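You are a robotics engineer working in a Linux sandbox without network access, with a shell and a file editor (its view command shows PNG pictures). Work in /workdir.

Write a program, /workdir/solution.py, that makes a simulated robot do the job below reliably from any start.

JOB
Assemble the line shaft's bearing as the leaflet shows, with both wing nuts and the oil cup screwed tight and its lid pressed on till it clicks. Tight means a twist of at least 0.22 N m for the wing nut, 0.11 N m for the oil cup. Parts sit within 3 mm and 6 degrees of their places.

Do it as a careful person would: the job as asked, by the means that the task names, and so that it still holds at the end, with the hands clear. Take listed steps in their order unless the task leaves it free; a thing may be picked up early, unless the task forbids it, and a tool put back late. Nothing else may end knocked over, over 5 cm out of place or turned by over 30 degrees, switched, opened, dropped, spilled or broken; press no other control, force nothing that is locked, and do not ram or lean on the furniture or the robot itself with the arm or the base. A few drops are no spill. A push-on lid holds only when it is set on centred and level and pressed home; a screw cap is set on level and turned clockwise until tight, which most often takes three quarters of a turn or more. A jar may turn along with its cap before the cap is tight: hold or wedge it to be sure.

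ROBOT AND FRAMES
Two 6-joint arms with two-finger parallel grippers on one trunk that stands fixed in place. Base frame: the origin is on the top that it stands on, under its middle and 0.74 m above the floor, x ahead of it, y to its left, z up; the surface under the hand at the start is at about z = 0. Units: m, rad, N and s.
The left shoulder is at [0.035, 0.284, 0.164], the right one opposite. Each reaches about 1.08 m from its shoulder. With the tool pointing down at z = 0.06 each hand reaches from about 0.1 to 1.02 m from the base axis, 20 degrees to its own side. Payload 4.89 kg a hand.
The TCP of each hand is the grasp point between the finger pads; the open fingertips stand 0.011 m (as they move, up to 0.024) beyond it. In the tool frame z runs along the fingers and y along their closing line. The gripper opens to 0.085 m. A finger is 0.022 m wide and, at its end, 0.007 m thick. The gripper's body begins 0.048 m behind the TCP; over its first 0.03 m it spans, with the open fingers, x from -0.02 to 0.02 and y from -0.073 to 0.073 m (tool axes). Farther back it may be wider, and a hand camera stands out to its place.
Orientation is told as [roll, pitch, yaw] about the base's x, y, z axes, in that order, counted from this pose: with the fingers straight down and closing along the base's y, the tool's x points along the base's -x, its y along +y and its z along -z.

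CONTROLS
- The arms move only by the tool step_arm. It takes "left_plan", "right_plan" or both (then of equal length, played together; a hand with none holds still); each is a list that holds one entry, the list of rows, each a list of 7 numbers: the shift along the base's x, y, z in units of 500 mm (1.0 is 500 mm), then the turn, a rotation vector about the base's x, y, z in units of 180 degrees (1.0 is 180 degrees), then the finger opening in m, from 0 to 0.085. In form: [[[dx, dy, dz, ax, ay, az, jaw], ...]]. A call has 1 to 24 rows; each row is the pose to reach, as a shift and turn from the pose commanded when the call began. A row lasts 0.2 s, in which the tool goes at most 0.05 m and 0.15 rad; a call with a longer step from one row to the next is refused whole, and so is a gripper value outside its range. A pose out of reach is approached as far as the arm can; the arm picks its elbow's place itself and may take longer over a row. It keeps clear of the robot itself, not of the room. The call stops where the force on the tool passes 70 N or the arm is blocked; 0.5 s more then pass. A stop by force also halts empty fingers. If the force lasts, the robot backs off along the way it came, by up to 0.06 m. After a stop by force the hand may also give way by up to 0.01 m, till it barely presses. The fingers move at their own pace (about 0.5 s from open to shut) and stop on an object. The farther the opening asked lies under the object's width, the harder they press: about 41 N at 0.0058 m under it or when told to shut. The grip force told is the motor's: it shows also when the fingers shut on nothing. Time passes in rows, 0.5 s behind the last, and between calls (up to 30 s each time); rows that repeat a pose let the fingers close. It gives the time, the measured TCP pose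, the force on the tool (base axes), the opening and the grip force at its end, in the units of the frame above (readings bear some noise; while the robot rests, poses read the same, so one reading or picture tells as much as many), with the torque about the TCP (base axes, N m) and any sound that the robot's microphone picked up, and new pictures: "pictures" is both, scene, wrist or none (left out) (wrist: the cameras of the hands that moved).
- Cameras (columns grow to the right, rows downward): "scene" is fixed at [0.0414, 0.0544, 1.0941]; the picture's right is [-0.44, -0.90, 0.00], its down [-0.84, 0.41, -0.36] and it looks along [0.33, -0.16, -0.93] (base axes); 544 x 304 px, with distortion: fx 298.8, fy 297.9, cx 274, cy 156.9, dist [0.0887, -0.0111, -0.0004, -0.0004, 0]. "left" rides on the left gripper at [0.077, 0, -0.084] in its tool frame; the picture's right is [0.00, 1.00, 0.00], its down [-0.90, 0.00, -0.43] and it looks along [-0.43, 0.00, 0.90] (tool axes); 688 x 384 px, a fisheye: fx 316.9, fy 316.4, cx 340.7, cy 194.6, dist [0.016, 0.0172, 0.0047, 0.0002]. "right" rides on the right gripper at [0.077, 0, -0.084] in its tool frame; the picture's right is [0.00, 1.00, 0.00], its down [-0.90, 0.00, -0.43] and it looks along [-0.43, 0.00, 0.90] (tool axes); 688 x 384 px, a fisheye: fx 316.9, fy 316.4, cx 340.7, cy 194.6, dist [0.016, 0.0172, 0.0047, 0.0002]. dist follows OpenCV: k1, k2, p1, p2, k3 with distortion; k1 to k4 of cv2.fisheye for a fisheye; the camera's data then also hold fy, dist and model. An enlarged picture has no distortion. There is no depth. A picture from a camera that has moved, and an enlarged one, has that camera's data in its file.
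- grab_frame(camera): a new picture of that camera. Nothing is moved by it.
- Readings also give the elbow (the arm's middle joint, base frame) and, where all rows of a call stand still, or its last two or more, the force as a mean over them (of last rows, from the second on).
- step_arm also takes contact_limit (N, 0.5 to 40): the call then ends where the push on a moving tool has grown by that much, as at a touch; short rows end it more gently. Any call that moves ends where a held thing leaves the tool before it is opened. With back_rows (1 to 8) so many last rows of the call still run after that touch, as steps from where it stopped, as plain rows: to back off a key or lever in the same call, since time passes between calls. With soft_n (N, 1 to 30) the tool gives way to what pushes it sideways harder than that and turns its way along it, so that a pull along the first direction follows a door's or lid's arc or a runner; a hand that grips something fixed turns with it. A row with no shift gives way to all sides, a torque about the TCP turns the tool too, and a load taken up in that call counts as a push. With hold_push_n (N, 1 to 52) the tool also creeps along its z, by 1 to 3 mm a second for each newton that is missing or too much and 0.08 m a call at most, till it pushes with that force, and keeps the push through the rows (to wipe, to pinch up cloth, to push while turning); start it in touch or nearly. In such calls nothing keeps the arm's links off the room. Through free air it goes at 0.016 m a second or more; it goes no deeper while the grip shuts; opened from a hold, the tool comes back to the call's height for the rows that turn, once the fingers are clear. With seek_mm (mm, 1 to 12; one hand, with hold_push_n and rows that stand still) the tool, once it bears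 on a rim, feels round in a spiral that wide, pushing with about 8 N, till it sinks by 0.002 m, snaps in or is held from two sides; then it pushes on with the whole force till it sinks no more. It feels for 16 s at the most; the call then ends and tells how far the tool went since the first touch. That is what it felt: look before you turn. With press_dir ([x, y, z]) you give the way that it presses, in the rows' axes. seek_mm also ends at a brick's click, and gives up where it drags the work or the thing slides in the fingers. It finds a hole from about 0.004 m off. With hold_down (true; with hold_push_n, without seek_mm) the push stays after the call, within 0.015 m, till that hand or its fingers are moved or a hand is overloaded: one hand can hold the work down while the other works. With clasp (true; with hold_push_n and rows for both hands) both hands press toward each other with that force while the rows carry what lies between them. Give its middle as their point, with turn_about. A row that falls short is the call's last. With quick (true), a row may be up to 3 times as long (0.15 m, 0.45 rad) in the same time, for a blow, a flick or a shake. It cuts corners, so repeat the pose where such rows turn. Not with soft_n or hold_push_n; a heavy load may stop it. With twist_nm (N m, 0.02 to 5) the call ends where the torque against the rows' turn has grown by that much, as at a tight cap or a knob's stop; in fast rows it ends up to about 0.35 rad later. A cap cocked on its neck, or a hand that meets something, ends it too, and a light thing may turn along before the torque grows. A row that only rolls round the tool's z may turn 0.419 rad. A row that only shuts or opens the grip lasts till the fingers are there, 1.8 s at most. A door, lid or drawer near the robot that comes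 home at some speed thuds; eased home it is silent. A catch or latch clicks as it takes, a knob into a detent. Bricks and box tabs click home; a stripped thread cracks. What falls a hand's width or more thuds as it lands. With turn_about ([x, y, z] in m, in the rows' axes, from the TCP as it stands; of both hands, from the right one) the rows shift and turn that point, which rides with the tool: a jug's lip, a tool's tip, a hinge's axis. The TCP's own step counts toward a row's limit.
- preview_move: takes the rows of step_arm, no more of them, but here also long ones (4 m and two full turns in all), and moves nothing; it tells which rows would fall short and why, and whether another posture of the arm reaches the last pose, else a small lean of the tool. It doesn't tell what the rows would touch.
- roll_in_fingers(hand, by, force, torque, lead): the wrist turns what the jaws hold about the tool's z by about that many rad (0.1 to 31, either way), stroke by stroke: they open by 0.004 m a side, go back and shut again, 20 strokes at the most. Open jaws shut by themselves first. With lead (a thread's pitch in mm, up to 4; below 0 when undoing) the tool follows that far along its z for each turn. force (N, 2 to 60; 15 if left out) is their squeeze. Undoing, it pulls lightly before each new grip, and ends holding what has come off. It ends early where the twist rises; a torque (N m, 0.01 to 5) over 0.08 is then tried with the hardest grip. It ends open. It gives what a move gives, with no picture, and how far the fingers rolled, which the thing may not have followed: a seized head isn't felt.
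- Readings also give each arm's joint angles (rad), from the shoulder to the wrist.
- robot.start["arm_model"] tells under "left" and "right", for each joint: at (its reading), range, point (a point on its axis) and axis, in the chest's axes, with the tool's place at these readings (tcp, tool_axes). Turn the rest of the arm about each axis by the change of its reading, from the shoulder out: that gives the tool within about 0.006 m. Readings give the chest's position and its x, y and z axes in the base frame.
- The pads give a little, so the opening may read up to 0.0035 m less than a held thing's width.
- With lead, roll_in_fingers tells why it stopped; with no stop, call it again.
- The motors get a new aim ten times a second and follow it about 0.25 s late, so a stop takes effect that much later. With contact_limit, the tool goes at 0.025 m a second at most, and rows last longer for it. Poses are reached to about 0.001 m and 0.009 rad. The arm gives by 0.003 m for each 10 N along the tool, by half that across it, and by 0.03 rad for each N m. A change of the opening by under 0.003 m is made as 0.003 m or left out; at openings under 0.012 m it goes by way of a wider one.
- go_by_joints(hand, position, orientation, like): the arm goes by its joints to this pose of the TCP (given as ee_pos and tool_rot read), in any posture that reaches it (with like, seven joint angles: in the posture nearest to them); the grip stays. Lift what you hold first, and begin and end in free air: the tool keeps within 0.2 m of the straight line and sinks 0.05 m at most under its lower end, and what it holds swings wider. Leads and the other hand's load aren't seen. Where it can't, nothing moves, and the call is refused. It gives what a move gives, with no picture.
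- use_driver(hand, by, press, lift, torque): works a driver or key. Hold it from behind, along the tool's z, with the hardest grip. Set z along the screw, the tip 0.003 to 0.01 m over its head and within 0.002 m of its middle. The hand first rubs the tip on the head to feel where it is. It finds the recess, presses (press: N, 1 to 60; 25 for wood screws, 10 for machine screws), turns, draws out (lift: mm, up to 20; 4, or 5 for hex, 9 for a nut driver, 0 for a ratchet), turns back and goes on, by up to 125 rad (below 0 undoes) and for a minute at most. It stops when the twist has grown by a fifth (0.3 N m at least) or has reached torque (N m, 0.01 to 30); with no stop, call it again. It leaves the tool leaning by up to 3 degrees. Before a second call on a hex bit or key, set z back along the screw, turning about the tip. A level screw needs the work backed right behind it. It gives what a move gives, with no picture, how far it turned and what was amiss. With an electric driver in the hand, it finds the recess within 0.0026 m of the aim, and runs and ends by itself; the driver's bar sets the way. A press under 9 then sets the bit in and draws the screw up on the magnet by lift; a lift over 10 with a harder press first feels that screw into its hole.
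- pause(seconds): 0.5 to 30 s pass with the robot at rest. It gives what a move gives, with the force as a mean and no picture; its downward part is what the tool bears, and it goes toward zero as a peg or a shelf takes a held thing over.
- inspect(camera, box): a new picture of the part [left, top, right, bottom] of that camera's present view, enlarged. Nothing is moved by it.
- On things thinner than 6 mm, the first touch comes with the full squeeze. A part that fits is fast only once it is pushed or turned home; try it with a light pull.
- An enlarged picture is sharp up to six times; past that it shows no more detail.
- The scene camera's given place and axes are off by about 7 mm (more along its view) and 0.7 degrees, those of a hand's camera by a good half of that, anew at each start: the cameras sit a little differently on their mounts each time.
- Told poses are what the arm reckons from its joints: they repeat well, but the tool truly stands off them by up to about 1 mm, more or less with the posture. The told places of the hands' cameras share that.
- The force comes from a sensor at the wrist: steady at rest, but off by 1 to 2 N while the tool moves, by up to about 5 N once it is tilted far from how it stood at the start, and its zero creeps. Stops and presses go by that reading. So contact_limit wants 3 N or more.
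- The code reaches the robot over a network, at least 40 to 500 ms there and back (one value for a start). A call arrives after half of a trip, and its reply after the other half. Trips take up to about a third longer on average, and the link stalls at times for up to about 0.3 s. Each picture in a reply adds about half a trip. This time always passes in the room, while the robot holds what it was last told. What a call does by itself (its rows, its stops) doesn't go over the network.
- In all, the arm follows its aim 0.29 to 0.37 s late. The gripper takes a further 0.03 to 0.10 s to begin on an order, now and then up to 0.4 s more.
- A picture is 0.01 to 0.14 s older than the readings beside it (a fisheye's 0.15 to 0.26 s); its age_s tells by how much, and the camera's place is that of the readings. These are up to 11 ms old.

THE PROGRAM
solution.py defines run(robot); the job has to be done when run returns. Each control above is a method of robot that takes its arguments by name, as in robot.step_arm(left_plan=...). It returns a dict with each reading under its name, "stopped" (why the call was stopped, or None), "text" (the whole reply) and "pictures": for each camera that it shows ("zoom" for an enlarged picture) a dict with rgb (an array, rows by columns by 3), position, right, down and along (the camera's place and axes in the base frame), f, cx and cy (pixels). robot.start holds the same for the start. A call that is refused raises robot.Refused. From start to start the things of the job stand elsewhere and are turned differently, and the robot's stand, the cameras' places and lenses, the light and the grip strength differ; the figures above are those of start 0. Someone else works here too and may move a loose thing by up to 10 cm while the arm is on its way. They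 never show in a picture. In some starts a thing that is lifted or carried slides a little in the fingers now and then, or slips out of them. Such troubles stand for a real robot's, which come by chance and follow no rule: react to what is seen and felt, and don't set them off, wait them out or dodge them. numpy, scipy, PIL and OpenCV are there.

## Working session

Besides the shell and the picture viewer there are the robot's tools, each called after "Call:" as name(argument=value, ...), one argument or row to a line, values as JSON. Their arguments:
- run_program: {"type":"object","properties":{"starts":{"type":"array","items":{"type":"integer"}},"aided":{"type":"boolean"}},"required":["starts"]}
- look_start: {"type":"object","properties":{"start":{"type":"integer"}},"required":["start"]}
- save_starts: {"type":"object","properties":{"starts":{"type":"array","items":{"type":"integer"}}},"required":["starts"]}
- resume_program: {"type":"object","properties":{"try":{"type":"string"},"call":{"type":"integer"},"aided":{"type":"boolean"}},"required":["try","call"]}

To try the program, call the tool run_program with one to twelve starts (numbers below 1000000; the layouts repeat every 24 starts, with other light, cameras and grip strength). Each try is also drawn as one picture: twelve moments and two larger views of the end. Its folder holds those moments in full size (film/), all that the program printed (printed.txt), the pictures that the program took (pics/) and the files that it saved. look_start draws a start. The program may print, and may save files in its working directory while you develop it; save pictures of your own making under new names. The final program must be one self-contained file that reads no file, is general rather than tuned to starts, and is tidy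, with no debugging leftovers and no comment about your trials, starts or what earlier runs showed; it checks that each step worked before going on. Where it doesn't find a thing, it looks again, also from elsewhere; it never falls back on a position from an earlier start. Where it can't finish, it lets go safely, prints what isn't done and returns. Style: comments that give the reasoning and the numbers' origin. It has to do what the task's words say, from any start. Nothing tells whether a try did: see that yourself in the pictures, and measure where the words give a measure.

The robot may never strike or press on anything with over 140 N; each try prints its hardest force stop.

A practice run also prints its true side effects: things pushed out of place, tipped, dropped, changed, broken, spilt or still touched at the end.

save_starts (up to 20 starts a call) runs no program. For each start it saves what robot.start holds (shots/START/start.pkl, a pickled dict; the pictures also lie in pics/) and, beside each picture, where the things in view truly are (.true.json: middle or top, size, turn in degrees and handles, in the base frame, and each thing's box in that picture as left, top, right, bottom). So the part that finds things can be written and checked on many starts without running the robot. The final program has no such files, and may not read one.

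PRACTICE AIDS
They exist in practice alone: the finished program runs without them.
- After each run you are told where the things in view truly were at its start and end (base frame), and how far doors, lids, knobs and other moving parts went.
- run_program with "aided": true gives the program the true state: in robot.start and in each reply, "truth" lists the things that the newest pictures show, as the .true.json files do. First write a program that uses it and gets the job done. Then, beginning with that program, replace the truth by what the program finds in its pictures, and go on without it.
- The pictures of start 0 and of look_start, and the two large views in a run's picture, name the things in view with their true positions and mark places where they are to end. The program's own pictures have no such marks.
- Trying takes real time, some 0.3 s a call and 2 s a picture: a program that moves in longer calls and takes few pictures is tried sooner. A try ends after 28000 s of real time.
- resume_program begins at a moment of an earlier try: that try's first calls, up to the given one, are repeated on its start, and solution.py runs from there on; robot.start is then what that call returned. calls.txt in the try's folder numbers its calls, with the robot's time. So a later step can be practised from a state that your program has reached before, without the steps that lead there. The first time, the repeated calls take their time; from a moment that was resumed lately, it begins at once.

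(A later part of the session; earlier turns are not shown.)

```bash
cd /workdir; sed -n 1,80p dev/p8_job.py; sed -n 540,869p dev/p8_job.py; cat dev/p9_run.py
```

```text
# ------------------------------------------------------------------ the steps

class Step:
    """One part and where it goes: on which step's part, and at which pose (mm) in its frame.
    It comes straight down from 'hover' above that, and the first grip ends 'short' of it."""

    def __init__(self, name, kind, on, place, hover, attitude=np.eye(3), short=0):
        self.name, self.kind, self.on = name, kind, on
        self.place = pose(attitude, np.array(place) * MM)
        self.hover, self.short = hover * MM, short * MM
        self.part, self.done = None, False

    @property
    def target(self):
        return self.on.part.T @ self.place

    def above(self, height):
        return shift(height * Z) @ self.target

    def misfit(self, part):
        """How far a part is beside and above the place, and how far it is turned out of it."""
        off = part.middle - apply(self.target, part.shape.middle)
        if self.kind in TIGHT:  # a screwed part may end at any turn
            turned = angle(part.T[:3, 2], Z)
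        else:
            turned = min(gap(part.T, T)[1] for T in self.target @ part.shape.twins(120))
        return np.linalg.norm(off[:2]), off[2], turned

    def begun(self, part):
        """Whether a part sits on the place, even if it is not yet screwed or pressed home."""
        beside, above, turned = self.misfit(part)
        return beside < 0.003 and -0.003 < above < self.short + 0.003 and turned < np.radians(8)

    def home(self, part):
        """Within the task's 3 mm and 6 degrees, less a margin for what the cameras may miss."""
        beside, above, turned = self.misfit(part)
        return np.hypot(beside, above) < 0.0024 and turned < np.radians(5)


def leaflet_steps():
    """The pedestal and the leaflet's steps, in its order. The heights are those of the stacked
    parts; nuts, cup and lid stop short where their thread or rim first touches."""
    base = Step('pedestal', 'pedestal', None, (0, 0, 0), 0)
    yoke = Step('yoke', 'yoke', base, (0, 0, 77.4), 29)
    cup = Step('oil cup', 'cup', yoke, (0, 0, 33.4), 10, short=4.2)
    studs = (('first', -60), ('second', 60))
    return base, [
        Step('lower half brass', 'brass', base, (0, 0, 65.2), 25),
        # The fingers must reach past the shaft's middle, which will lie level with the
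        # brass's top. So it is let go just above its groove.
        Step('shaft', 'shaft', base, (0, 0, 64.8), 22, turn(np.pi / 2 * X), short=4.5),
        Step('upper half brass', 'brass', base, (0, 0, 65.5), 22, DOWN),
        *[Step(f'{nth} spacer', 'spacer', base, (x, 0, 66), 40) for nth, x in studs],
        yoke,
        *[Step(f'{nth} wing nut', 'nut', base, (x, 0, 89.8), 16, short=9.3) for nth, x in studs],
        cup,
        Step('lid', 'lid', cup, (0, 0, 32.5), 11, short=3.2)]


TIGHT = {'nut': 0.22, 'cup': 0.11}  # N m, from the task


# ------------------------------------------------------------------- looking

FLAT = (1e-3, 1e-3, 0.2, 0.03, 0.03, 3e-4)  # the leeway of what stands flat on the table,
STEADY = (1e-3, 1e-3, 0.01, 0.002, 0.002, 3e-4)  # of that once it has been measured,
SEATED = (0.01, 0.01, 0.02, 0.0015, 0.0015, 0.001)  # and of a mounted part
# A thing that is where it is believed to be matches by 0.65 to 0.95, a wrong one by about 0.3.
CLEAR, FAIR = 0.52, 0.42
# Where the left camera takes wide pictures from: its place, the picture's middle and its yaw.
# They cover the table ahead of the robot, and then the far end and the strip beside the robot.
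WORKPLACE = [((0.28, 0.40), (0.30, 0.38), 0), ((0.40, 0.30), (0.33, 0.31), -1.57),
             ((0.34, 0.04), (0.31, 0.06), -2.4), ((0.22, 0.12), (0.36, 0.12), 0.3)]
OUTSKIRTS = [((0.5, 0.42), (0.62, 0.4), 0), ((0.6, 0.34), (0.62, 0.42), 1.0),
             ((0.32, 0.46), (0.12, 0.5), -1.57), ((0.3, 0.1), (0.08, 0.14), -2.4)]


class Lookout:

PITCH = 1.5 * MM  # of the studs and the cup, from the turns that they take to go down
ATTEMPTS = 20  # for each step


class Fitter(Handler):
    """Mounts the parts."""

    def watch(self, arm, point, half):
        """A picture by the other arm, from the side that the working hand's camera can't see."""
        part, own = arm.held, unit(apply(arm.tool, LENS[:3, 3]) - point)
        skin = part.skin[::4]

        def cost(tools):
            eyes = apply(tools, LENS[:3, 3])
            hidden = [hands_hide([(arm.tool, arm.width)], eye, skin).mean() for eye in eyes]
            return 1.5 * np.abs(unit(eyes - point) @ own) + 2 * np.array(hidden)

        arm.other.jaw = WIDE
        return arm.other.look(point, half, 0.25, (0.8, 1.0, 1.2), cost)

    def line_up(self, arm, step):
        """Hold the part just over its place. Each camera sees part and place in one picture,
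        so the arms' own errors drop out."""
        part = arm.held
        tool = self.placing(arm, step, part, arm.grip, arm.span)[1]
        if tool is None:
            raise Trouble(f'the {step.name} can not be set in as it is held')
        twin = inv(step.above(step.short)) @ tool @ arm.grip
        # The first look is from above the whole assembly, in case that was moved meanwhile.
        top = max(t.skin[:, 2].max() for t in self.assembly())
        height = max(step.hover, top - apply(step.target, part.shape.skin)[:, 2].min()) + 0.008
        arm.other.park()
        arm.travel(step.above(height) @ twin @ inv(arm.grip))
        for n in range(4):
            place = apply(step.target, part.shape.middle)
            point = (part.middle + place) / 2
            half = max(part.shape.radius + 0.015, 0.04) + np.linalg.norm(point - place)
            if n:
                arm.pause(SETTLE)
            views = [arm.other.picture(point, half) if n else self.watch(arm, point, half),
                     arm.picture(point, half)]
            self.gauge(arm, views, step.on.part)
            if step.on is self.base:
                self.ride_along()
            tool = step.above(step.hover) @ twin @ inv(arm.grip)
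            if not arm.reaches(tool) or hand_gap(tool, arm.span, self.others(part)) < 0:
                raise Trouble(f'the {part.kind} has slid in the fingers')
            off, tilt = gap(part.T, tool @ arm.grip)
            # The aim is moved by what is missing, as the arm stands a little off its aim.
            arm.carry(tool @ inv(arm.tool) @ arm.aim, 0.01)
            if off < MM and tilt < 0.025:
                return

    def lower(self, arm, step):
        """Take the part straight down to where the first grip ends, feeling round if it
        catches on a rim. Gives how far above that it stays."""
        part = arm.held

        def above():
            arm.check_load()
            return step.misfit(part)[1] - step.short

        arm.feel_to(shift(-(above() + 1.5 * MM) * Z) @ arm.aim, 0.002)
        if above() > 2 * MM:
            arm.follow([arm.aim] * 5, hold_push_n=8, seek_mm=3, press_dir=[0, 0, -1])
        return above()

    def set_in(self, arm, step):
        """Mount a part that only has to be laid in its place."""
        # Guided by seat or stud, it may sink the last millimetres by itself.
        if self.lower(arm, step) > 0.005:
            arm.carry(shift(step.hover * Z) @ arm.aim, 0.005)
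            raise Trouble(f'the {step.name} does not go in')
        step.part = arm.held
        arm.let_go()

    def stroke(self, arm, axis, by, twist, step):
        """Turn clockwise along the thread, in rows of 'step'. Gives whether the twist rose."""
        reply = arm.follow(screwed(arm.aim, axis, by * shares(by / step), PITCH), twist_nm=twist)
        return 'torque' in reply['stopped']

    def start_thread(self, arm, step):
        """Set a screwed part on, give it half a turn and try it with a light pull."""
        part = arm.held
        self.lower(arm, step)
        arm.other.park()
        arm.line(shift(-0.7 * MM * Z) @ arm.aim)  # about 2 N on the thread
        self.stroke(arm, part.T[:3, 3], np.pi, TIGHT[step.kind], 0.2)
        arm.check_load()
        seated, aim = part.T, arm.aim
        arm.line(shift(0.006 * Z) @ arm.aim, 0.001, contact_limit=4)
        if part.T[2, 3] > seated[2, 3] + 0.003:
            arm.carry(shift(step.hover * Z) @ arm.aim, 0.005)
            raise Trouble(f'the thread of the {step.name} does not take')
        arm.line(aim)
        step.part = part
        arm.let_go()

    def tighten(self, arm, axis, zero, goal):
        """Turn on in small steps till the twist, read at rest, passes the goal. Gives the
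        highest reading."""
        highest = 0.0
        for _ in range(20):
            arm.follow([screwed(arm.aim, axis, 0.025)] * 4)
            highest = max(highest, arm.torque[2] - zero)
            if highest > goal:
                break
        return highest

    def over_screw(self, arm, step, reach):
        """Bring the hand over a screwed part. Gives the point on its axis, and the tool's pose
        at a stroke's start once the part is home, with the fingertips 'reach' above its foot."""
        axis = np.r_[step.part.T[:2, 3], step.target[2, 3]]
        tool = pose(DOWN, axis + (reach + fingertip(arm.jaw)) * Z)
        cost, start = self.wound_up(arm, tool, axis, self.things)
        if cost == np.inf:
            raise Trouble(f'the wrist has no room to turn the {step.name}')
        arm.other.park()
        arm.travel(shift((step.short + 0.03) * Z) @ start)
        return axis, start

    def swing_back(self, arm, T, lead=0.0):
        """Roll the wrist back to a pose, or to 'lead' clockwise of it, and settle there."""
        by = arm.rolled(T) - lead
        T = screwed(T, T[:3, 3], lead)
        arm.follow(screwed(T, T[:3, 3], by * np.r_[1, 1 - shares(abs(by) / 0.35)]))
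        arm.arrive(T)

    def screw_nut(self, arm, step):
        """Run a wing nut down and tighten it. The pads would slip on it, so the fingers stay
        open round its hub and push the wings like a fork, half a turn at a stroke."""
        nut, lift = step.part, shift(0.024 * Z)
        arm.jaw = FORK
        # The fingertips reach to 6 mm above the nut's foot; its wings are 25 mm high.
        axis, start = self.over_screw(arm, step, 0.006)
        height = max(0.0, step.misfit(nut)[1])
        wings = np.arctan2(start[1, 0], start[0, 0]) - np.arctan2(nut.T[1, 0], nut.T[0, 0])
        for _ in range(int(2 * step.short / PITCH) + 10):
            # The fork comes down where the wings are, or up to 0.3 rad ahead of them.
            lead = max(0.0, (wings + 0.3) % np.pi - 0.3)
            down = screwed(shift(height * Z) @ start, axis, lead)
            self.swing_back(arm, lift @ shift(height * Z) @ start, lead)
            if arm.feel_to(down, 0.004, 5) > 0.004:  # it came down on them
                arm.line(lift @ down)
                wings += 0.8
                continue
            zero, twist = arm.torque[2], 0.0
            # A stop takes effect late, so the last strokes are slow.
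            pace = 0.15 if height > 0.0025 else 0.06
            if self.stroke(arm, axis, np.pi + SLACK - lead, 0.15, pace):
                # Twice the asked twist covers the sensor's noise.
                twist = self.tighten(arm, axis, zero, 2 * TIGHT['nut'])
            wings = arm.rolled(start) - SLACK
            height = max(0.0, height - max(0.0, wings - lead) * PITCH / (2 * np.pi))
            arm.line(screwed(arm.aim, axis, -0.3))
            arm.line(lift @ arm.aim)
            if twist > 2 * TIGHT['nut']:
                return f'tightened with {twist:.2f} N m'
        raise Trouble(f'the {step.name} does not get tight')

    def screw_cup(self, arm, step):
        """Screw the oil cup in by its wall, half a turn at a grip."""
        width = 0.03
        arm.jaw = width + 2 * SPARES[0]
        axis, start = self.over_screw(arm, step, 0.021)
        height, twist = max(0.0, step.misfit(step.part)[1]), 0.0
        if arm.feel_to(shift(height * Z) @ start, 0.004, 5) > 0.003:
            arm.withdraw()
            raise Trouble('the fingers do not pass the oil cup')
        for _ in range(int(2 * step.short / PITCH) + 8):
            self.swing_back(arm, shift(height * Z) @ start)
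            arm.pause(0.5)
            zero, before, twist = arm.torque[2], twist, 0.0
            arm.set_jaw(width - FIRM)
            if arm.width < width - 0.005:
                break
            if self.stroke(arm, axis, np.pi, 0.08, 0.15 if height > 0.0015 else 0.08):
                twist = self.tighten(arm, axis, zero, 2 * TIGHT['cup'])
            height = max(0.0, height - arm.rolled(start) * PITCH / (2 * np.pi))
            arm.set_jaw(width + 2 * SPARES[0])
            # A weak grip may slip short of twice the asked twist; then two grips have to agree.
            if twist > 2 * TIGHT['cup'] or min(twist, before) > 1.5 * TIGHT['cup']:
                arm.withdraw()
                return f'tightened with {twist:.2f} N m'
        arm.set_jaw(width + 2 * SPARES[0])
        arm.withdraw()
        raise Trouble('the oil cup does not get tight')

    def press_lid(self, arm, step):
        """Press on the lid's knob with the shut fingertips, harder each time, till it clicks."""
        arm.jaw = 0.0
        knob = np.r_[step.part.T[:2, 3], step.target[2, 3] + step.part.shape.high[2] + fingertip(0)]
        tool = screwed(self.wound_up(arm, pose(DOWN, knob), knob, self.things)[1], knob, SWEEP / 2)
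        arm.other.park()
        arm.travel(shift(0.025 * Z) @ tool)
        arm.arrive(shift((step.short + 0.008) * Z) @ tool)
        arm.line(tool, 0.002, contact_limit=5)
        for push in (18, 28, 38):
            arm.follow([arm.aim] * 10, hold_push_n=push)
            if self.clicked():
                break
        arm.withdraw()
        if not self.clicked():
            raise Trouble('the lid does not click')
        return 'clicked home'

    def clicked(self):
        return any(re.search('click|snap', sound) for arm in self.arms for sound in arm.heard)

    def fallen(self, part):
        """Whether a loose part lies on the assembly or against it."""
        return any(t.distance(part.middle) < 0.015 + part.shape.radius / 2 for t in self.assembly())

    def bother(self, step, part):
        """Of two like parts, one that has fallen on the assembly comes first; else the one that
        needs less turning over, is seen more clearly and has been tried less."""
        turned = 0 if part.shape.flips else angle(part.T[:3, 2], step.target[:3, 2])
        return turned - 4 * self.fallen(part) - 3 * part.match + 0.5 * self.doubt(part.middle)

    def put_on(self, step, afresh):
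        """Find a part for the step and set it on its place. One that lies there already is
        left there, unless it is to be set on afresh. Gives the arm that is to go on with it."""
        if self.loose(step.kind) and not self.stale:
            self.glance(self.nearest_arm(self.loose(step.kind)[0]))
        if self.stale or not self.loose(step.kind):
            self.survey(step.kind)
        if not self.loose(step.kind):
            raise Trouble(f'no {step.kind} is found')
        part = min(self.loose(step.kind), key=lambda t: self.bother(step, t))
        views = self.examine(part)
        if step.begun(part) and not afresh:
            step.part = part
            return self.handiest(step)
        # After a mishap the work so far is checked, as soon as the part is not lying on it.
        fallen = self.fallen(part)
        if len(self.sought) > 1 and not fallen:
            self.recheck(self.nearest_arm(part))
        arm = self.fetch(step, part, views)
        if fallen:
            self.recheck(arm.other)
        self.line_up(arm, step)
        for each in self.arms:
            each.heard.clear()
        (self.start_thread if step.kind in TIGHT else self.set_in)(arm, step)
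        return arm

    def handiest(self, step):
        """The arm that has most room to work on the step's place from above."""
        axis = step.target[:3, 3]
        tool = pose(DOWN, axis + 0.04 * Z)
        return min(self.arms, key=lambda arm: self.wound_up(arm, tool, axis, self.things)[0])

    def mount(self, step):
        """Do a step, or go on with one that was begun, and see that it is done."""
        afresh = False
        if step.part:
            if self.stale:
                self.survey(step.kind)
            arm = self.handiest(step)
            self.inspect(arm, step)
            screwed_down = step.kind in TIGHT and step.misfit(step.part)[1] < step.short - PITCH
            if not (screwed_down or step.home(step.part)):
                step.part, afresh = None, True
        if not step.part:
            arm = self.put_on(step, afresh)
        finish = {'nut': self.screw_nut, 'cup': self.screw_cup, 'lid': self.press_lid}
        result = finish[step.kind](arm, step) if step.kind in finish else 'in place'
        self.approve(arm, step)
        print(f'{step.name}: {result}')

    def approve(self, arm, step):
        """A step counts as done only once its part is seen to be home."""
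        step.done = False
        self.inspect(arm, step)
        if not step.home(step.part):
            raise Trouble(f'the {step.name} does not sit right')
        step.part.leeway, step.done = SEATED, True
        self.ride_along()

    def recheck(self, arm):
        """Till the yoke is on, brasses and shaft lie loose, and a mishap may knock the top one."""
        stack = [s for s in self.steps if s.done and s.kind in ('brass', 'shaft', 'yoke')]
        if stack and stack[-1].kind != 'yoke':
            self.approve(arm, stack[-1])

    def empty_hands(self):
        for arm in self.arms:
            with contextlib.suppress(Trouble):
                arm.check_load()
            if arm.held:
                self.put_down(arm)

    def undone(self):
        return [step for step in self.steps if not step.done]

    def rise(self):
        """Before anything is known, the hands rise above the leaflet's 0.27 m and draw back."""
        for arm in self.arms:
            x, y, z = arm.tool[:3, 3]
            arm.line(pose(DOWN, (min(x, 0.45), y, max(z, 0.34))))

    def assemble(self):
        """Keep at the first step that isn't done, each time from what is seen anew."""
        attempts, step = collections.Counter(), None
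        while self.undone() and attempts[self.undone()[0]] < ATTEMPTS:
            if step is not self.undone()[0]:
                step, self.tried, self.sought, self.moved = self.undone()[0], [], [], 0
            attempts[step] += 1
            self.stale |= attempts[step] % 4 == 0  # after a few failures nothing counts as known
            try:
                self.empty_hands()
                self.mount(step)
            except Trouble as trouble:
                print(f'{step.name}: {trouble}')
            except ValueError as error:  # a fit or plan with too little to go on has no solution
                print(f'{step.name}: {error}')
                self.stale = True

    def stand_clear(self):
        """End with both hands empty and away from the work."""
        with contextlib.suppress(Trouble):
            self.empty_hands()
        for arm in self.arms:
            with contextlib.suppress(Trouble):
                if arm.held:  # there was no way to a free spot, so it is set down where it is
                    arm.line(shift(-arm.tool[2, 3] * Z) @ arm.aim, 0.005, contact_limit=5)
                    arm.let_go()
                arm.jaw = WIDE
                arm.park()


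def run(robot):
    fitter = Fitter(robot)
    fitter.rise()
    fitter.assemble()
    fitter.stand_clear()
    undone = ', '.join(step.name for step in fitter.undone())
    print(f'Not done: {undone}.' if undone else 'The bearing is assembled.')
```

```bash
cd /workdir; cat dev/p3_arm.py | sed -n 1,166p; cat dev/h.py
```

```text
# ---------------------------------------------------------------------- arms

# Link lengths, as robot.start['arm_model'] gives them: upper arm, forearm, the offsets of
# upper arm and wrist from the first axis, the wrist's cross link, and wrist to TCP.
UPPER_ARM, FOREARM, UPPER_OFFSET, WRIST_OFFSET, WRIST_LINK, TOOL = (
    0.425, 0.392, 0.138, 0.134, 0.100, 0.242)
DOWN = np.diag([-1.0, 1.0, -1.0])  # the tool's axes at roll = pitch = yaw = 0
# A hand's camera in the tool frame, as the robot's description gives it.
LENS = frame([-0.9025, 0, -0.4307], [-0.4307, 0, 0.9025], [0.077, 0, -0.0845])
WIDE = 0.085  # the jaws' full opening
ROW_SHIFT, ROW_TURN = 0.045, 0.14  # just under what one row may do


def rows_needed(A, B, step=ROW_SHIFT):
    """How many rows, of at most that length, the straight way between two poses takes."""
    return np.max(np.divide(gap(A, B), (step, ROW_TURN)))


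def fingertip(jaw):
    """How far the fingertips stand beyond the TCP. They swing on 57.5 mm links, which gives
    the stated 11 mm when open and 24 mm when shut."""
    return np.sqrt(0.0575 ** 2 - (jaw / 2 - 0.0057) ** 2) - 0.033


@functools.lru_cache(64)
def gripper_boxes(jaw):
    """The hand as boxes (pose in the tool frame, half sizes), measured in the other hand's
    pictures. The two pads come first."""
    tip, y = fingertip(jaw), jaw / 2
    swing = (WIDE - jaw) / WIDE

    def link(a, b, width, thickness, s):
        a, b = (np.array([0, s * v[0], v[1]]) for v in (a, b))
        return frame(Y, b - a, (a + b) / 2), (width / 2, thickness / 2, np.linalg.norm(b - a) / 2)

    hinge, knuckle = (y + 0.0075, tip - 0.0445), (y + 0.0255, tip - 0.051)
    outer = (0.0635 - 0.008 * swing, -0.094 + 0.024 * swing)
    links = [((y + 0.0035, tip - 0.0375), (y + 0.0035, tip), 0.022, 0.007),
             ((y + 0.010, tip - 0.040), (y + 0.010, tip - 0.006), 0.015, 0.007),
             ((y + 0.001, tip - 0.0445), (knuckle[0] + 0.004, knuckle[1]), 0.028, 0.015),
             ((0.0132, -0.077), hinge, 0.036, 0.013), (outer, knuckle, 0.026, 0.013)]
    return [link(*v, s) for v in links for s in (1, -1)] + [
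        (shift([0, 0, -0.068]), (0.020, 0.036, 0.020)),  # palm
        (shift([0, 0, -0.130]), (0.038, 0.042, 0.045)),  # body
        (shift([-0.045, 0, -0.104]), (0.010, 0.020, 0.020)),  # plug
        (pose(turn(-0.445 * Y), [0.082, 0, -0.098]), (0.015, 0.022, 0.014))]  # camera


@functools.lru_cache(64)
def gripper_points(jaw):
    """Points on the hand's surface, densest on the fingertips."""
    found = []
    for k, (T, half) in enumerate(gripper_boxes(jaw)):
        spacing = 0.0045 if k < 2 else 0.007 if k < 4 else 0.012 if k < 10 else 0.02
        axes = [np.linspace(-h, h, int(np.ceil(2 * h / spacing)) + 1) for h in half]
        grid = np.stack(np.meshgrid(*axes), -1).reshape(-1, 3)
        found.append(apply(T, grid[(np.abs(grid) > np.array(half) - 1e-6).any(1)]))
    return np.concatenate(found)


def gripper_distance(jaw, points, skip=0):
    """Distance of points (tool frame) from the hand, leaving out its first boxes."""
    nearest = np.full(points.shape[:-1], np.inf)
    for T, half in gripper_boxes(jaw)[skip:]:
        d = np.abs(apply(inv(T), points)) - half
        outside = np.linalg.norm(np.maximum(d, 0), axis=-1)
        nearest = np.minimum(nearest, outside + np.minimum(d.max(-1), 0))
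    return nearest


class Kinematics:
    """One arm in the posture it starts in: elbow up, wrist not flipped."""

    # Spheres along the links: from joint, to joint, radius, count. The joints are numbered
    # as joints() returns them. The first 16 spheres are base, shoulder and upper arm, the
    # last 12 the wrist's end and the hand.
    LINKS = [(0, 1, 0.068, 3), (1, 2, 0.062, 3), (2, 3, 0.056, 10), (3, 4, 0.058, 3),
             (4, 5, 0.043, 10), (5, 6, 0.043, 4), (6, 7, 0.043, 3), (7, 8, 0.042, 5),
             (9, 9, 0.022, 1), (10, 11, 0.022, 3), (12, 13, 0.022, 3)]
    RADII = np.concatenate([[r] * n for _, _, r, n in LINKS])

    def __init__(self, start, name):
        model = start['arm_model'][name]
        self.side = -1 if name == 'left' else 1
        self.base = np.array(start['chest position']) + model['point'][0]
        self.limits = np.delete(np.array(model['range']), 2, 0) + [0.03, -0.03]
        # Stay clear of the stretched elbow and of the wrist's singular posture. Bent by more
        # than 2.5 rad, the wrist brings the fingers' knuckles up against its own housing.
        self.limits[2, 0], self.limits[4] = 0.3, (0.25, 2.5)

    def joints(self, q):
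        """The tool's pose, and the joints' places from the foot to the fingers."""
        q = np.moveaxis(np.asarray(q), -1, 0)[..., None]
        ahead = heading(self.side * q[0][..., 0])
        across = np.cross(Z, ahead)
        aside = self.side * across

        def leaning(a):
            return ahead * np.sin(a) + Z * np.cos(a)

        pitch = q[1] + q[2] - q[3]
        link = leaning(pitch + np.pi / 2)
        z = -leaning(pitch) * np.sin(q[4]) + aside * np.cos(q[4])
        x = -link * np.cos(q[5]) - self.side * np.cross(z, link) * np.sin(q[5])
        y = np.cross(z, x)
        shoulder = self.base + UPPER_OFFSET * aside
        elbow = shoulder + UPPER_ARM * leaning(q[1])
        inner = elbow - 0.131 * aside
        wrist = inner + FOREARM * leaning(q[1] + q[2])
        cross = wrist + (WRIST_OFFSET - 0.007) * aside
        hub = cross + WRIST_LINK * link
        tcp = hub + TOOL * z
        places = [self.base * (1, 1, 0.2) + 0 * z, self.base + 0 * z, shoulder, elbow, inner,
                  wrist, cross, hub, tcp - 0.1 * z, tcp + 0.08 * x - 0.098 * z,
                  tcp + 0.05 * y - 0.075 * z, tcp + 0.03 * y,
                  tcp - 0.05 * y - 0.075 * z, tcp - 0.03 * y]
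        return pose(np.stack([x, y, z], -1), tcp), places

    def spheres(self, q):
        T, at = self.joints(q)
        return T, np.stack([at[a] + s * (at[b] - at[a]) for a, b, _, n in self.LINKS
                            for s in np.linspace(0, 1, n)], -2)

    def allowed(self, q):
        """Within the joints' ranges, with the wrist ahead of the first axis."""
        pitch = q[..., 1] + q[..., 2] - q[..., 3]
        reach = (UPPER_ARM * np.sin(q[..., 1]) + FOREARM * np.sin(q[..., 1] + q[..., 2])
                 + WRIST_LINK * np.cos(pitch))
        return ((q > self.limits[:, 0]) & (q < self.limits[:, 1])).all(-1) & (reach > 0.05)

    def solve(self, T):
        """Joint angles for tool poses; not a number where there are none."""
        x, z = T[..., :3, 0], T[..., :3, 2]
        hub = T[..., :3, 3] - TOOL * z - self.base
        with np.errstate(invalid='ignore'):
            reach = np.sqrt(hub[..., 0] ** 2 + hub[..., 1] ** 2 - WRIST_OFFSET ** 2)
            yaw = np.arctan2(hub[..., 1], hub[..., 0]) - np.arctan2(self.side * WRIST_OFFSET, reach)
            ahead = heading(yaw)
            bend = np.arccos(self.side * np.sum(np.cross(Z, ahead) * z, -1))
            pitch = np.arctan2(-np.sum(z * ahead, -1), -z[..., 2])
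            link = ahead * np.cos(pitch)[..., None] - Z * np.sin(pitch)[..., None]
            roll = self.side * np.arctan2(-np.sum(x * np.cross(z, link), -1), -np.sum(x * link, -1))
            u, v = reach - WRIST_LINK * np.cos(pitch), hub[..., 2] + WRIST_LINK * np.sin(pitch)
            elbow = np.arccos((u * u + v * v - UPPER_ARM ** 2 - FOREARM ** 2)
                              / (2 * UPPER_ARM * FOREARM))
            lift = np.arctan2(u, v) - np.arctan2(FOREARM * np.sin(elbow),
                                                 UPPER_ARM + FOREARM * np.cos(elbow))
        q = np.stack([self.side * yaw, lift, elbow, lift + elbow - pitch, bend, roll], -1)
        return np.where(self.allowed(q)[..., None], q, np.nan)

    def reaches(self, T):
        return not np.isnan(self.solve(T)).any()

    def self_clearance(self, spheres):
        """How far the arm is from where the robot refuses to fold it further. The spare
        gaps are those at which preview_move begins to object."""
        least = np.inf
        for a, b, spare in ((slice(32, None), slice(0, 16), 0.025),  # hand and upper arm
                            (slice(24, 32), slice(0, 3), 0.042),  # wrist and base
                            (slice(40, None), slice(19, 28), 0.02)):  # fingers and forearm
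            d = np.linalg.norm(spheres[..., a, None, :] - spheres[..., None, b, :], axis=-1)
            d -= self.RADII[a, None] + self.RADII[b] + spare
            least = np.minimum(least, d.min((-1, -2)))
        return least


# ======== development harness
import pickle, time, traceback, base64, zlib
KIND={'half brass':'brass','collared shaft':'shaft','boxwood spacer':'spacer','iron yoke':'yoke','wing nut':'nut','oil cup':'cup','oil cup lid':'lid','bearing pedestal':'pedestal'}
np.set_printoptions(precision=4,suppress=True,linewidth=200)
class Spy:
    def __init__(s,r,state):
        s.r=r; s.Refused=r.Refused; s.shots=[]; s.F=None; s.truth=[]; s.n=0; s.t=0; s.verbose=False; s.log=open('log.txt','w'); s.shotfile=open('shots.bin','wb')
        s.start=dict(r.start)
        if state: s.start={**r.start,**state['start']}; s.n=state['n']
        s.truth=r.start.get('truth') or []
    def __getattr__(s,name):
        f=getattr(s.r,name)
        def call(**kw):
            o=f(**kw); s.n+=1; s.t=o.get('t',s.t)
            if o.get('truth'): s.truth=o['truth']
            if name=='inspect':
                a=s.F.arms[kw['camera']=='right']; z=dict(o['pictures']['zoom'])
                z.update(hand=a.name,tool=a.tool,width=a.width,otool=a.other.tool,owidth=a.other.width,n=s.n,truth=o.get('truth'),mount=a.mount,things=[(t.kind,t.T) for t in s.F.things])
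                z['rgb']=cv2.imencode('.png',z['rgb'])[1]; s.shotfile.write(pickle.dumps(z)); s.shotfile.flush(); s.shots.append(0); line=f'{s.n} inspect {a.name}'
            else:
                h=kw.get('hand') or ('left' if 'left_plan' in kw else 'right' if 'right_plan' in kw else None)
                line=f'{s.n} t{s.t:.1f} {name} '+' '.join(f'{k}={v if not k.endswith("plan") else len(v[0])}' for k,v in kw.items())
                for h in [h] if h else ['left','right']:
                    line+=f" | {np.round(o[h+'_ee_pos'],4)} F{np.round(o[h+'_contact_force'],1)} M{np.round(o[h+'_torque'],3)} w{o[h+'_gripper_width']} g{o[h+'_grip_force']}"
                words=[l for l in o['text'].split('\n') if not l.startswith(('t:','left_','right_','chest','head pan','left joints','right joints')) and l.strip()]
                if o['stopped'] or words: line+=f" {words or o['stopped']}"
            print(line,file=s.log,flush=True)
            if s.verbose: print('     ',line)
            return o
        return call
def true_error(robot,thing):
    c=[t for t in robot.truth if KIND.get(t['name'])==thing.kind]
    if not c: return 'no truth'
    t=min(c,key=lambda t:np.linalg.norm(t['centre']-thing.middle))
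    return f"true-est {np.round((t['centre']-thing.middle)*1000,1)} tilt {t['tilt']} yaw {t['yaw']}"
def checkpoint(F,robot,name):
    idx=lambda t: None if t is None else F.things.index(t)
    keep={k:robot.start[k] for k in('arm_model','chest position')}
    keep['pictures']={h:{**robot.start['pictures'][h],'rgb':np.zeros((384,688,3),np.uint8)} for h in('left','right')}
    st=dict(n=robot.n,start=keep,things=[(t.kind,t.T,t.leeway) for t in F.things],parts=[idx(s.part) for s in [F.base]+F.steps],done=[s.done for s in F.steps],stale=F.stale,surveys=F.surveys,
        arms=[dict(mount=a.mount,jaw=a.jaw,aim=a.aim,grip=a.grip,span=getattr(a,'span',0),held=idx(a.held),tool=a.tool,q=a.q,width=a.width) for a in F.arms])
    pickle.dump(st,open(f'cp_{name}.pkl','wb')); print(f'# checkpoint {name} at call {robot.n}, t {robot.t:.0f}, real {time.time()-T0:.0f}',file=robot.log)
def restore(F,st):
    F.things+=[Thing(k,T,l) for k,T,l in st['things']]
    F.stale,F.surveys=st['stale'],st['surveys']
    for s,d in zip(F.steps,st['done']): s.done=d
    for s,i in zip([F.base]+F.steps,st['parts']): s.part=None if i is None else F.things[i]
    for a,d in zip(F.arms,st['arms']):
        a.__dict__.update(d); a.held=None if d['held'] is None else F.things[d['held']]
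def run(robot):
    global T0; T0=time.time()
    st=pickle.loads(zlib.decompress(base64.b64decode(STATE))) if STATE else None
    if st and 'left_ee_pos' not in robot.start: robot.start=robot.pause(seconds=0.5); st['n']+=1
    robot=Spy(robot,st); F=robot.F=Fitter(robot); F.robot=robot
    if st: restore(F,st)
    try: experiment(F,robot)
    except Exception: traceback.print_exc(file=__import__('sys').stdout)
    finally:
```

```bash
cd /workdir; cat dev/p5_motion.py; cat dev/p2_models.py
```

```text
# ----------------------------------------------------------- room and motion

class Trouble(Exception):
    """A step did not work; the caller may look again and try anew."""


class NoWay(Trouble):
    """No way to a pose keeps its distance from everything."""


class Thing:
    """Something on the table, with its shape and pose."""

    def __init__(self, kind, T, leeway=None):
        self.kind, self.shape, self.T = kind, shapes()[kind], T
        # No picture tells how a round part is turned about its axis.
        self.leeway = leeway or (0.5, 0.5, 0.5 if self.shape.fold else 1e-4, 0.02, 0.02, 0.02)
        self.match = 0.0  # how well its edges lay on the pictures' at the last fit
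        self.shown = 0.0  # and how many views' worth of them was in sight
        self.merit = 0.0  # how likely it was to be real when a survey found it

    @property
    def middle(self):
        return apply(self.T, self.shape.middle)

    @property
    def skin(self):
        return apply(self.T, self.shape.skin)

    def distance(self, points):
        return self.shape.distance(apply(inv(self.T), points))


FAR = 0.06  # distances from things are only worked out up to this


def distance_from(things, points, far=FAR):
    """Distance of points from the table top and the things on it."""
    nearest = np.minimum(points[..., 2], far)
    flat = points.reshape(-1, 3)
    low, high = flat.min(0, initial=9), flat.max(0, initial=-9)
    for thing in things:
        middle = thing.middle
        if np.linalg.norm(np.clip(middle, low, high) - middle) > thing.shape.radius + far:
            continue
        local = apply(inv(thing.T), points)
        close = ((local > thing.shape.low - far) & (local < thing.shape.high + far)).all(-1)
        if close.any():
            nearest[close] = np.minimum(nearest[close], thing.shape.distance(local[close]))
    return nearest


def distance_from_unseen(things, points):
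    """Distance of points from the room that isn't surveyed: behind the leaflet, and where the
    table ends 0.3 m beyond the boards' middles. Furniture there is taken to be 0.2 m high."""
    inside = 0.75 - points[..., 0]
    for y in [t.middle[1] for t in things if 'board' in t.kind]:
        inside = np.minimum(inside, 0.3 + np.sign(y) * (y - points[..., 1]))
    return np.maximum(inside, points[..., 2] - 0.2)


# The scene camera's pole, as spheres: its foot at the origin, then leaning back.
POLE = np.array([(0, 0, 0.03, 0.05), (0.015, 0, 0.075, 0.045)]
                + [(-0.22 * h, 0, 0.1 + h, 0.028) for h in np.arange(0, 0.7, 0.04)])
JOINT_COST = np.array([0.5, 0.5, 0.4, 0.25, 0.25, 0.12])  # about metres of travel per radian
BODY_GAP = 0.015  # more than the spheres' error in telling where the robot objects
SETTLE = 1.0  # the arm creeps on for about a second after a move, and pictures lag
STAND_OFF = 0.05  # the last stretch to a grasp is made straight, after a look from its start
SPARES = (0.006, 0.003)  # opening to spare at each side of a part: usually, and in a tight spot
RELEASE = 0.003  # and in letting go
FIRM = 0.014  # asked for so much less than a thing's width, the jaws give their full force


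class Arm(Kinematics):
    """Moves one arm and keeps its readings."""

    def __init__(self, robot, name, things):
        super().__init__(robot.start, name)
        self.robot, self.name, self.things = robot, name, things
        self.other = None
        self.lens = robot.start['pictures'][name]
        self.mount = np.eye(4)  # where the camera truly sits, from where it is told to be
        self.held = self.grip = None  # the part in the hand, and its pose in the tool frame
        self.span = None  # its width between the pads
        self.jaw = WIDE
        self.heard = []
        self.barred = np.empty((0, 6))  # postures that the robot would not go to
        self.rest = pose(DOWN, (0.33, -0.5 * self.side, 0.33))  # out of the other arm's way
        self.rest_q = self.solve(self.rest)
        self.read(robot.start)
        self.aim = self.tool  # the pose last commanded; rows count from it

    def read(self, reply):
        def value(key):
            return np.array(reply[f'{self.name}_{key}'])
        self.tool = pose(Rotation.from_euler('xyz', value('tool_rot')).as_matrix() @ DOWN,
                         value('ee_pos'))
        self.q = np.delete(value('joint angles'), 2)
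        self.width = float(value('gripper_width'))
        self.torque = value('torque')
        if self.held:
            self.held.T = self.tool @ self.grip

    def call(self, control, **arguments):
        try:
            reply = getattr(self.robot, control)(**arguments)
        except self.robot.Refused as refusal:
            raise Trouble(f'the robot refused: {refusal}') from None
        self.heard += re.findall('heard: (.*)', reply['text'])
        self.read(reply)
        self.other.read(reply)
        return reply

    def pause(self, seconds):
        return self.call('pause', seconds=seconds)

    def rows(self, poses):
        poses = np.array(poses)
        turns = rotvec(poses[:, :3, :3] @ self.aim[:3, :3].T) / np.pi
        shifts = (poses[:, :3, 3] - self.aim[:3, 3]) / 0.5
        rows = np.hstack([shifts, turns, np.full((len(poses), 1), self.jaw)])
        return {self.name + '_plan': [rows.tolist()]}

    def follow(self, poses, **options):
        """Play the poses as rows. Gives the last reply."""
        while len(poses):
            # A row tells its turn from the call's start, so a call has to stay under half a turn.
            turns = np.cumsum([gap(a, b)[1] for a, b in zip([self.aim, *poses], poses[:24])])
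            count = np.count_nonzero(turns < 3.0)
            reply = self.call('step_arm', **self.rows(poses[:count]), **options)
            start, self.aim, poses = self.aim, poses[count - 1], poses[count:]
            if 'out of reach' in reply['text']:
                reply['stopped'] = reply['stopped'] or 'out of reach'
                self.barred = np.vstack([self.barred, self.q])
            reply['stopped'] = reply['stopped'] or ''
            # After a touch the robot aims at where it got to on the line; after other stops,
            # at where it stands.
            if "row's line" in reply['stopped']:
                way, gone = (self.aim - start)[:3, 3], (self.tool - start)[:3, 3]
                self.aim = between(start, self.aim, gone @ way / (way @ way + 1e-12))
                break
            if reply['stopped'] or 'hold_push_n' in options:
                self.aim = self.tool
                break
        return reply

    def line(self, T, step=ROW_SHIFT, **options):
        """Go straight to a pose, in rows of the given length."""
        return self.follow(between(self.aim, T, shares(rows_needed(self.aim, T, step))), **options)

    def arrive(self, T):
        """Go straight to a pose in free air, and make up for what the arm stays short of it."""
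        self.line(T, 0.01)
        self.follow([self.aim] * 2)
        if gap(self.tool, T)[0] > MM:
            self.aim = self.tool
            self.line(T, 0.01)

    def feel_to(self, T, step, limit=6):
        """Go straight to a pose, but no further than a touch. The force sensor may stop a move
        without one, so it is tried twice. Gives how much of the way is left."""
        for _ in range(2):
            stopped = self.line(T, step, contact_limit=limit)['stopped']
            if not stopped or gap(self.aim, T)[0] < 0.003:
                break
        return gap(self.aim, T)[0]

    def rolled(self, T):
        """How far the wrist is rolled clockwise from where it would be at a pose."""
        return self.side * (self.q[5] - self.solve(T)[5])

    def set_jaw(self, jaw):
        self.jaw = float(np.clip(jaw, 0, WIDE))
        return self.follow([self.aim] * 2)

    def check_load(self):
        """If the fingers have shut further, the part has turned in them or is gone. One that is
        gone is first sought straight below."""
        part = self.held
        if not part or self.width > max(0.002, self.span - 0.007):
            return
        for _ in range(2):
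            if self.width > self.jaw + 0.002:  # something still stops them, so they grip it anew
                self.set_jaw(self.width - FIRM)
                self.pause(0.5)
        if self.width > self.jaw + 0.002:
            self.span = self.width
            raise Trouble(f'the {part.kind} has turned in the fingers')
        self.held = None
        below = shift(np.arange(0, 0.5, 0.002)[:, None] * -Z) @ part.T
        others = [t for t in self.things if t is not part]
        room = distance_from(others, apply(below, part.shape.skin))
        part.T = below[np.argmax(room.min(1) < -0.002)]
        raise Trouble(f'the {part.kind} has slipped out')

    def carry(self, T, step=ROW_SHIFT):
        """Go straight to a pose with a part in the hand."""
        reply = self.line(T, step)
        self.check_load()
        if reply['stopped']:
            raise Trouble(f'the {self.name} arm was stopped: {reply["stopped"]}')

    def withdraw(self, by=STAND_OFF):
        self.line(back(self.aim, by), 0.01)

    def let_go(self, spare=RELEASE, by=STAND_OFF):
        self.held = None
        self.set_jaw(self.span + 2 * spare)
        self.withdraw(by)

    def shunned(self, q):
        """Whether postures are like one at which the robot would go no further."""
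        alike = np.abs(q[..., None, :] - self.barred) < (0.1, 0.1, 0.1, 0.1, 0.1, 0.3)
        return alike.all(-1).any(-1)

    def aside(self):
        """Where the hand waits: at rest or, with a load that might fall, low over its board."""
        if not self.held:
            return self.rest
        board = next(t for t in self.things if t.kind == self.name + ' board')
        return pose(DOWN, board.middle + (0, -0.05 * self.side, 0.12))

    def park(self):
        """Stand aside; after the other arm, if that one is in the way."""
        if max(gap(self.aim, self.aside())) > 0.02:
            try:
                self.travel(self.aside())
            except NoWay:
                self.other.travel(self.other.aside())
                self.travel(self.aside())

    def clearances(self, q, things=None, other=None):
        """For postures: the gap to the robot itself, of the links to the room, and of the
        hand and its load to the room. 'other' is the other arm's posture, if not the present."""
        things = [t for t in (self.things if things is None else things) if t is not self.held]
        T, spheres = self.spheres(q)
        radii, points = self.RADII, gripper_points(round(self.width, 3))[::6]
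        if self.held:
            middle = apply(self.grip, self.held.shape.middle)
            spheres = np.concatenate([spheres, apply(T, middle)[..., None, :]], -2)
            radii = np.append(radii, self.held.shape.radius)
            points = np.vstack([points, apply(self.grip, self.held.shape.skin[::4])])
        other = self.other.spheres(self.other.q if other is None else other)[1]
        fixed = np.vstack([POLE, np.c_[other, self.RADII + 0.01]])
        apart = np.linalg.norm(spheres[..., 3:, None, :] - fixed[:, :3], axis=-1)
        body = np.minimum((apart - radii[3:, None] - fixed[:, 3]).min((-1, -2)) - 0.025,
                          self.self_clearance(spheres[..., :len(self.RADII), :]))
        known = distance_from(things, spheres[..., 8:40, :], 0.1) - radii[8:40]
        unseen = distance_from_unseen(things, spheres[..., 26:42, :]) - radii[26:42]
        links = np.minimum(known.min(-1), unseen.min(-1))
        return body, links, distance_from(things, apply(T, points)).min(-1)

    def route(self, goal):
        """Postures from here to the goal's: sought among few waypoints, then among many, and
        at last with half the usual gaps."""
        for count, caution in ((40, 1.0), (200, 1.0), (300, 0.5)):
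            way = self.shortest_way(goal, count, caution)
            if way is not None:
                return way
        raise NoWay(f'no free way for the {self.name} arm')

    def shortest_way(self, goal, count, caution):
        """The shortest way over so many waypoints that keeps its distance, or None.

        The ends may lie close to things; away from them the wanted gap grows to 35 mm, which
        leaves room for a thing that has been moved."""
        ends = np.array([self.q, goal])
        tools = self.joints(ends)[0]
        at_ends = np.array(self.clearances(ends))
        # Waypoints: the ends drawn back and raised, and postures mixed from these at random.
        random = np.random.default_rng(count)
        near = self.solve(np.concatenate([shift(up * Z) @ back(tools, by) for by in (0, 0.06, 0.13)
                                          for up in (0, 0.04, 0.09, 0.16, 0.25) if by + up]))
        near = np.vstack([ends, near[self.allowed(near)]])
        a, b = random.choice(near, (2, count))
        mixed = a + random.random(a.shape) * (b - a)
        upright = np.array([0, -0.15, 1.65, 1.5, np.pi / 2, 0])
        mixed[:, 1:5] += random.random((count, 1)) ** 2 * (upright - mixed)[:, 1:5]
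        mixed += random.normal(0, 0.15, mixed.shape)
        nodes = np.vstack([near, mixed[self.allowed(mixed)]])

        def leg(a, b):
            return np.linspace(a, b, int(np.abs((b - a) * JOINT_COST).max() / 0.015) + 2)

        def free(q):
            away = np.linalg.norm(self.joints(q)[0][:, None, :3, 3] - tools[:, :3, 3], axis=-1)
            wanted = (at_ends[:, None] - 0.003 + 0.2 * caution ** 2 * away).min(-1)
            wanted = np.minimum(wanted, caution * np.array([[BODY_GAP], [0.035], [0.035]]))
            near_end = np.abs(q[:, None] - ends).max(-1).min(-1) < 0.15
            return (np.array(self.clearances(q)) >= wanted).all(0) & (
                near_end | self.allowed(q) & ~self.shunned(q))

        nodes = np.vstack([ends, nodes[2:][free(nodes[2:])]])
        cost = np.linalg.norm((nodes[:, None] - nodes) * JOINT_COST, axis=-1) + 0.02
        checked = set()
        for _ in range(4 * count):
            before = csgraph.dijkstra(cost, indices=1, return_predecessors=True)[1]
            if before[0] < 0:
                break
            way = [0]
            while way[-1] != 1:
                way.append(before[way[-1]])
            for a, b in zip(way, way[1:]):
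                if (a, b) not in checked and not free(leg(nodes[a], nodes[b])).all():
                    cost[a, b] = cost[b, a] = np.inf
                    break
                checked.add((a, b))
            else:
                return np.vstack([leg(nodes[a], nodes[b]) for a, b in zip(way, way[1:])])
        return None

    def travel(self, T):
        """Go to a pose through free air."""
        if not self.reaches(T):
            raise Trouble(f'a pose is out of reach of the {self.name} arm')
        for _ in range(2):
            poses = self.joints(self.route(self.solve(T)))[0]
            poses[0], poses[-1] = self.aim, T
            rows = [self.aim]
            for here, ahead in zip(poses, [*poses[1:], None]):
                if ahead is None or rows_needed(rows[-1], ahead) > 1:
                    rows += list(between(rows[-1], here, shares(rows_needed(rows[-1], here))))
            reply = self.follow(rows[1:])
            self.check_load()
            if reply['stopped']:
                raise Trouble(f'the {self.name} arm was stopped: {reply["stopped"]}')
            if gap(self.tool, T)[0] < 0.006 and gap(self.tool, T)[1] < 0.04:
                return
            self.pause(1.0)
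            self.aim = self.tool
        raise Trouble(f'the {self.name} arm did not arrive')

    def picture(self, point, half):
        """An enlarged picture of so much room to each side of a point."""
        local = apply(inv(self.tool @ LENS @ self.mount), point)
        lens, off_axis = self.lens, angle(local, Z)
        radius = off_axis * np.polyval([*lens['dist'][::-1], 1], off_axis ** 2) * lens['f']
        centre = radius * unit(local[:2]) + (lens['cx'], lens['cy'])
        size = np.array(lens['rgb'].shape[1::-1])
        reach = np.arctan2(half, np.linalg.norm(local)) * lens['f']
        reach = np.clip(reach, size[0] / 12, size[1] / 2)  # past six times it would show no more
        centre = np.clip(centre, reach, size - reach)
        corners = whole(np.r_[centre - reach, centre + reach]).tolist()
        return View(self.robot.inspect(camera=self.name, box=corners)['pictures']['zoom'], self)

    def viewpoints(self, point, distance, slants, rolls=12):
        """Tool poses whose camera looks at the point from these slants off the vertical, with
        the point well clear of the fingers; and their postures."""
        sights = downward(slants, 12)
        cameras = frame(heading(circle(rolls))[:, None], sights, point - distance * sights)
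        tools = (cameras @ spin(-0.2 * X) @ inv(LENS)).reshape(-1, 4, 4)
        q = self.solve(tools)
        valid = ~np.isnan(q).any(1) & ~self.shunned(q)
        return tools[valid], q[valid]

    def look(self, point, half, distance=0.22, slants=(0, 0.3, 0.55), cost=None):
        """Move the camera to a handy place and take an enlarged picture of a point.
        'cost' rates tool poses beside the length of the way to them."""
        for away, leaning in ((distance, slants), (1.4 * distance, (0, 0.3, 0.6, 0.9))):
            tools, q = self.viewpoints(point, away, leaning)
            way = np.linalg.norm((q - self.q) * JOINT_COST, axis=1)
            order = np.argsort(way + cost(tools) if cost else way)
            for batch in np.array_split(order, len(order) // 20 + 1):
                body, links, hand = self.clearances(q[batch])
                for k in batch[(body > BODY_GAP + 0.005) & (links > 0.035) & (hand > 0.03)]:
                    if self.in_sight(q[k], point):
                        self.travel(tools[k])
                        self.pause(SETTLE)
                        return self.picture(point, half)
        raise Trouble(f'the {self.name} camera finds no place to look from')

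    def in_sight(self, q, point):
        """Whether no arm and no tall thing stands between the camera and the point."""
        T, spheres = self.spheres(q)
        sight = np.linspace(apply(T, LENS[:3, 3]), point, 14)[2:-2]
        links = np.vstack([spheres[:32], self.other.spheres(self.other.q)[1][:41]])
        radii = np.r_[self.RADII[:32], self.RADII[:41]]
        tall = [t for t in self.things if t.shape.radius > 0.1 and t.distance(point) > 0.01]
        return ((np.linalg.norm(sight[:, None] - links, axis=-1) - radii).min() > 0.015
                and distance_from(tall, sight).min() > 0.006)


def half_octagon(across):
    """The outline of a half brass: half an octagon, less the 25.6 mm bore."""
    a, b = across / 2, across / 2 * np.tan(np.pi / 8)
    bore = 12.8 * heading(np.linspace(0, -np.pi, 17))[:, :2]
    return [(-a, 0), (-a, -b), (-b, -a), (b, -a), (a, -b), (a, 0)] + bore.tolist()


@functools.cache
def shapes():
    """The kit, in mm, as measured from the hand cameras' pictures. Each part's z axis points
    up when it is mounted, except the shaft's, which runs along it."""
    stud = [(0, 60), (5, 60), (5, 98.6), (4, 100), (0, 100)]
    block = mirrored([(8, 46), (19.3, 57.3), (19.3, 65.2), (76, 65.2), (76, 30)])
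    shaft = [(12.5, 29), (17.8, 29), (17.8, 34.8), (12.5, 34.8), (12.5, 54), (11.5, 55), (0, 55)]
    spacer = [(5.55, 0), (12.4, 0), (13.05, 0.6), (13.05, 11.4), (12.4, 12), (5.55, 12)]
    yoke = mirrored([(8.5, 7), (16, 0), (74.8, 0), (74.8, 11.8), (40, 11.8), (22, 20.7)])
    hub = [(5.3, 0.9), (6.15, 0), (10, 0), (8.85, 11), (5.3, 11)]
    wing = [(8.6, 2), (21.9, 12.1), (21.8, 21), (18, 24.8), (12.2, 23.9), (7, 11)]
    cup = [(0, 0), (3.6, 0), (3.6, 7), (8, 7), (8, 11.7), (14.9, 15.9), (14.9, 38), (12.65, 38),
           (12.65, 18), (0, 18)]
    lid = [(0, 0), (11.5, 0), (12.45, 1), (12.45, 6), (16, 6), (16, 9), (7, 11), (7, 20),
           (5.5, 23), (0, 23)]
    peg = [(0, 9), (4.4, 9), (4.4, 17), (3.2, 18.5), (0, 18.5)]
    board = box(199.5, 219.5, (0, 10))
    cradles = [box(8, width, (9, top), (x, -62 + y, 0)) for x in (-5, 85)
               for width, top, y in ((52, 19, 0), (6, 29.5, -16), (6, 29.5, 16))]
    sockets = [ring(4.1, 14.1, 9, 20, (74, 30, 0)), ring(12, 19.1, 9, 20, (74, -50, 0))]
    easel = Solid([(-97, 0), (97, 0), (97, 265), (75, 265)], -210, 210, 'y')
    fine, coarse = dict(voxel=0.35 * MM, spacing=0.7 * MM), dict(voxel=MM, spacing=1.5 * MM)
    rough = dict(voxel=4 * MM, spacing=4 * MM, fold=1)

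    def low_front(points):
        return (points[:, 0] < 0.66 * points[:, 2] - 0.095) & (points[:, 2] < 0.1)

    def low_corners(points):
        """Only these tell whether the leaflet has been moved sideways."""
        return low_front(points) & (np.abs(points[:, 1]) > 0.17)

    return {
        'pedestal': Shape(
            [box(240, 130, (0, 22)), box(208, 55, (22, 35)), Solid(block, -20, 20, 'y')]
            + [Solid(stud, at=(x, 0, 0)) for x in (-60, 60)]
            + [Solid(hexagon(8.7), 31, 38.5, at=(x, 0, 0)) for x in (-91.5, 91.5)], **coarse),
        'leaflet': Shape([easel], only=low_front, **rough),
        'leaflet corners': Shape([easel], only=low_corners, **rough),
        'left board': Shape([board, *cradles] + [Solid(peg, at=(-62, y, 0)) for y in (-5, 55)],
                            fold=1, **coarse),
        'right board': Shape([board, *sockets] + [Solid(peg, at=(30, y, 0)) for y in (-10, 70)],
                             fold=1, **coarse),
        'brass': Shape([Solid(half_octagon(38), -20.9, 20.9, 'y'),
                        Solid(half_octagon(49.7), 20.8, 25.9, 'y'),
                        Solid(half_octagon(49.7), -25.9, -20.8, 'y')]),
        'shaft': Shape([Solid(shaft + [(r, -z) for r, z in shaft[::-1]])], fold=0, flips=True),
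        'spacer': Shape([Solid(spacer)], fold=0, flips=True, **fine),
        'yoke': Shape([Solid(yoke, -19.7, 19.7, 'y'), ring(4.1, 14, 15, 38.3)],
                      [ring(0, 5.75, 0, 11.8, (x, 0, 0)) for x in (-60, 60)]),
        'nut': Shape([Solid(hub), Solid(wing, -2.1, 2.1, 'y'),
                      Solid([(-x, z) for x, z in wing], -2.1, 2.1, 'y')], **fine),
        'cup': Shape([Solid(cup), Solid(hexagon(10), 6, 11)], fold=6, **fine),
        'lid': Shape([Solid(lid)], fold=0, **fine),
    }
```

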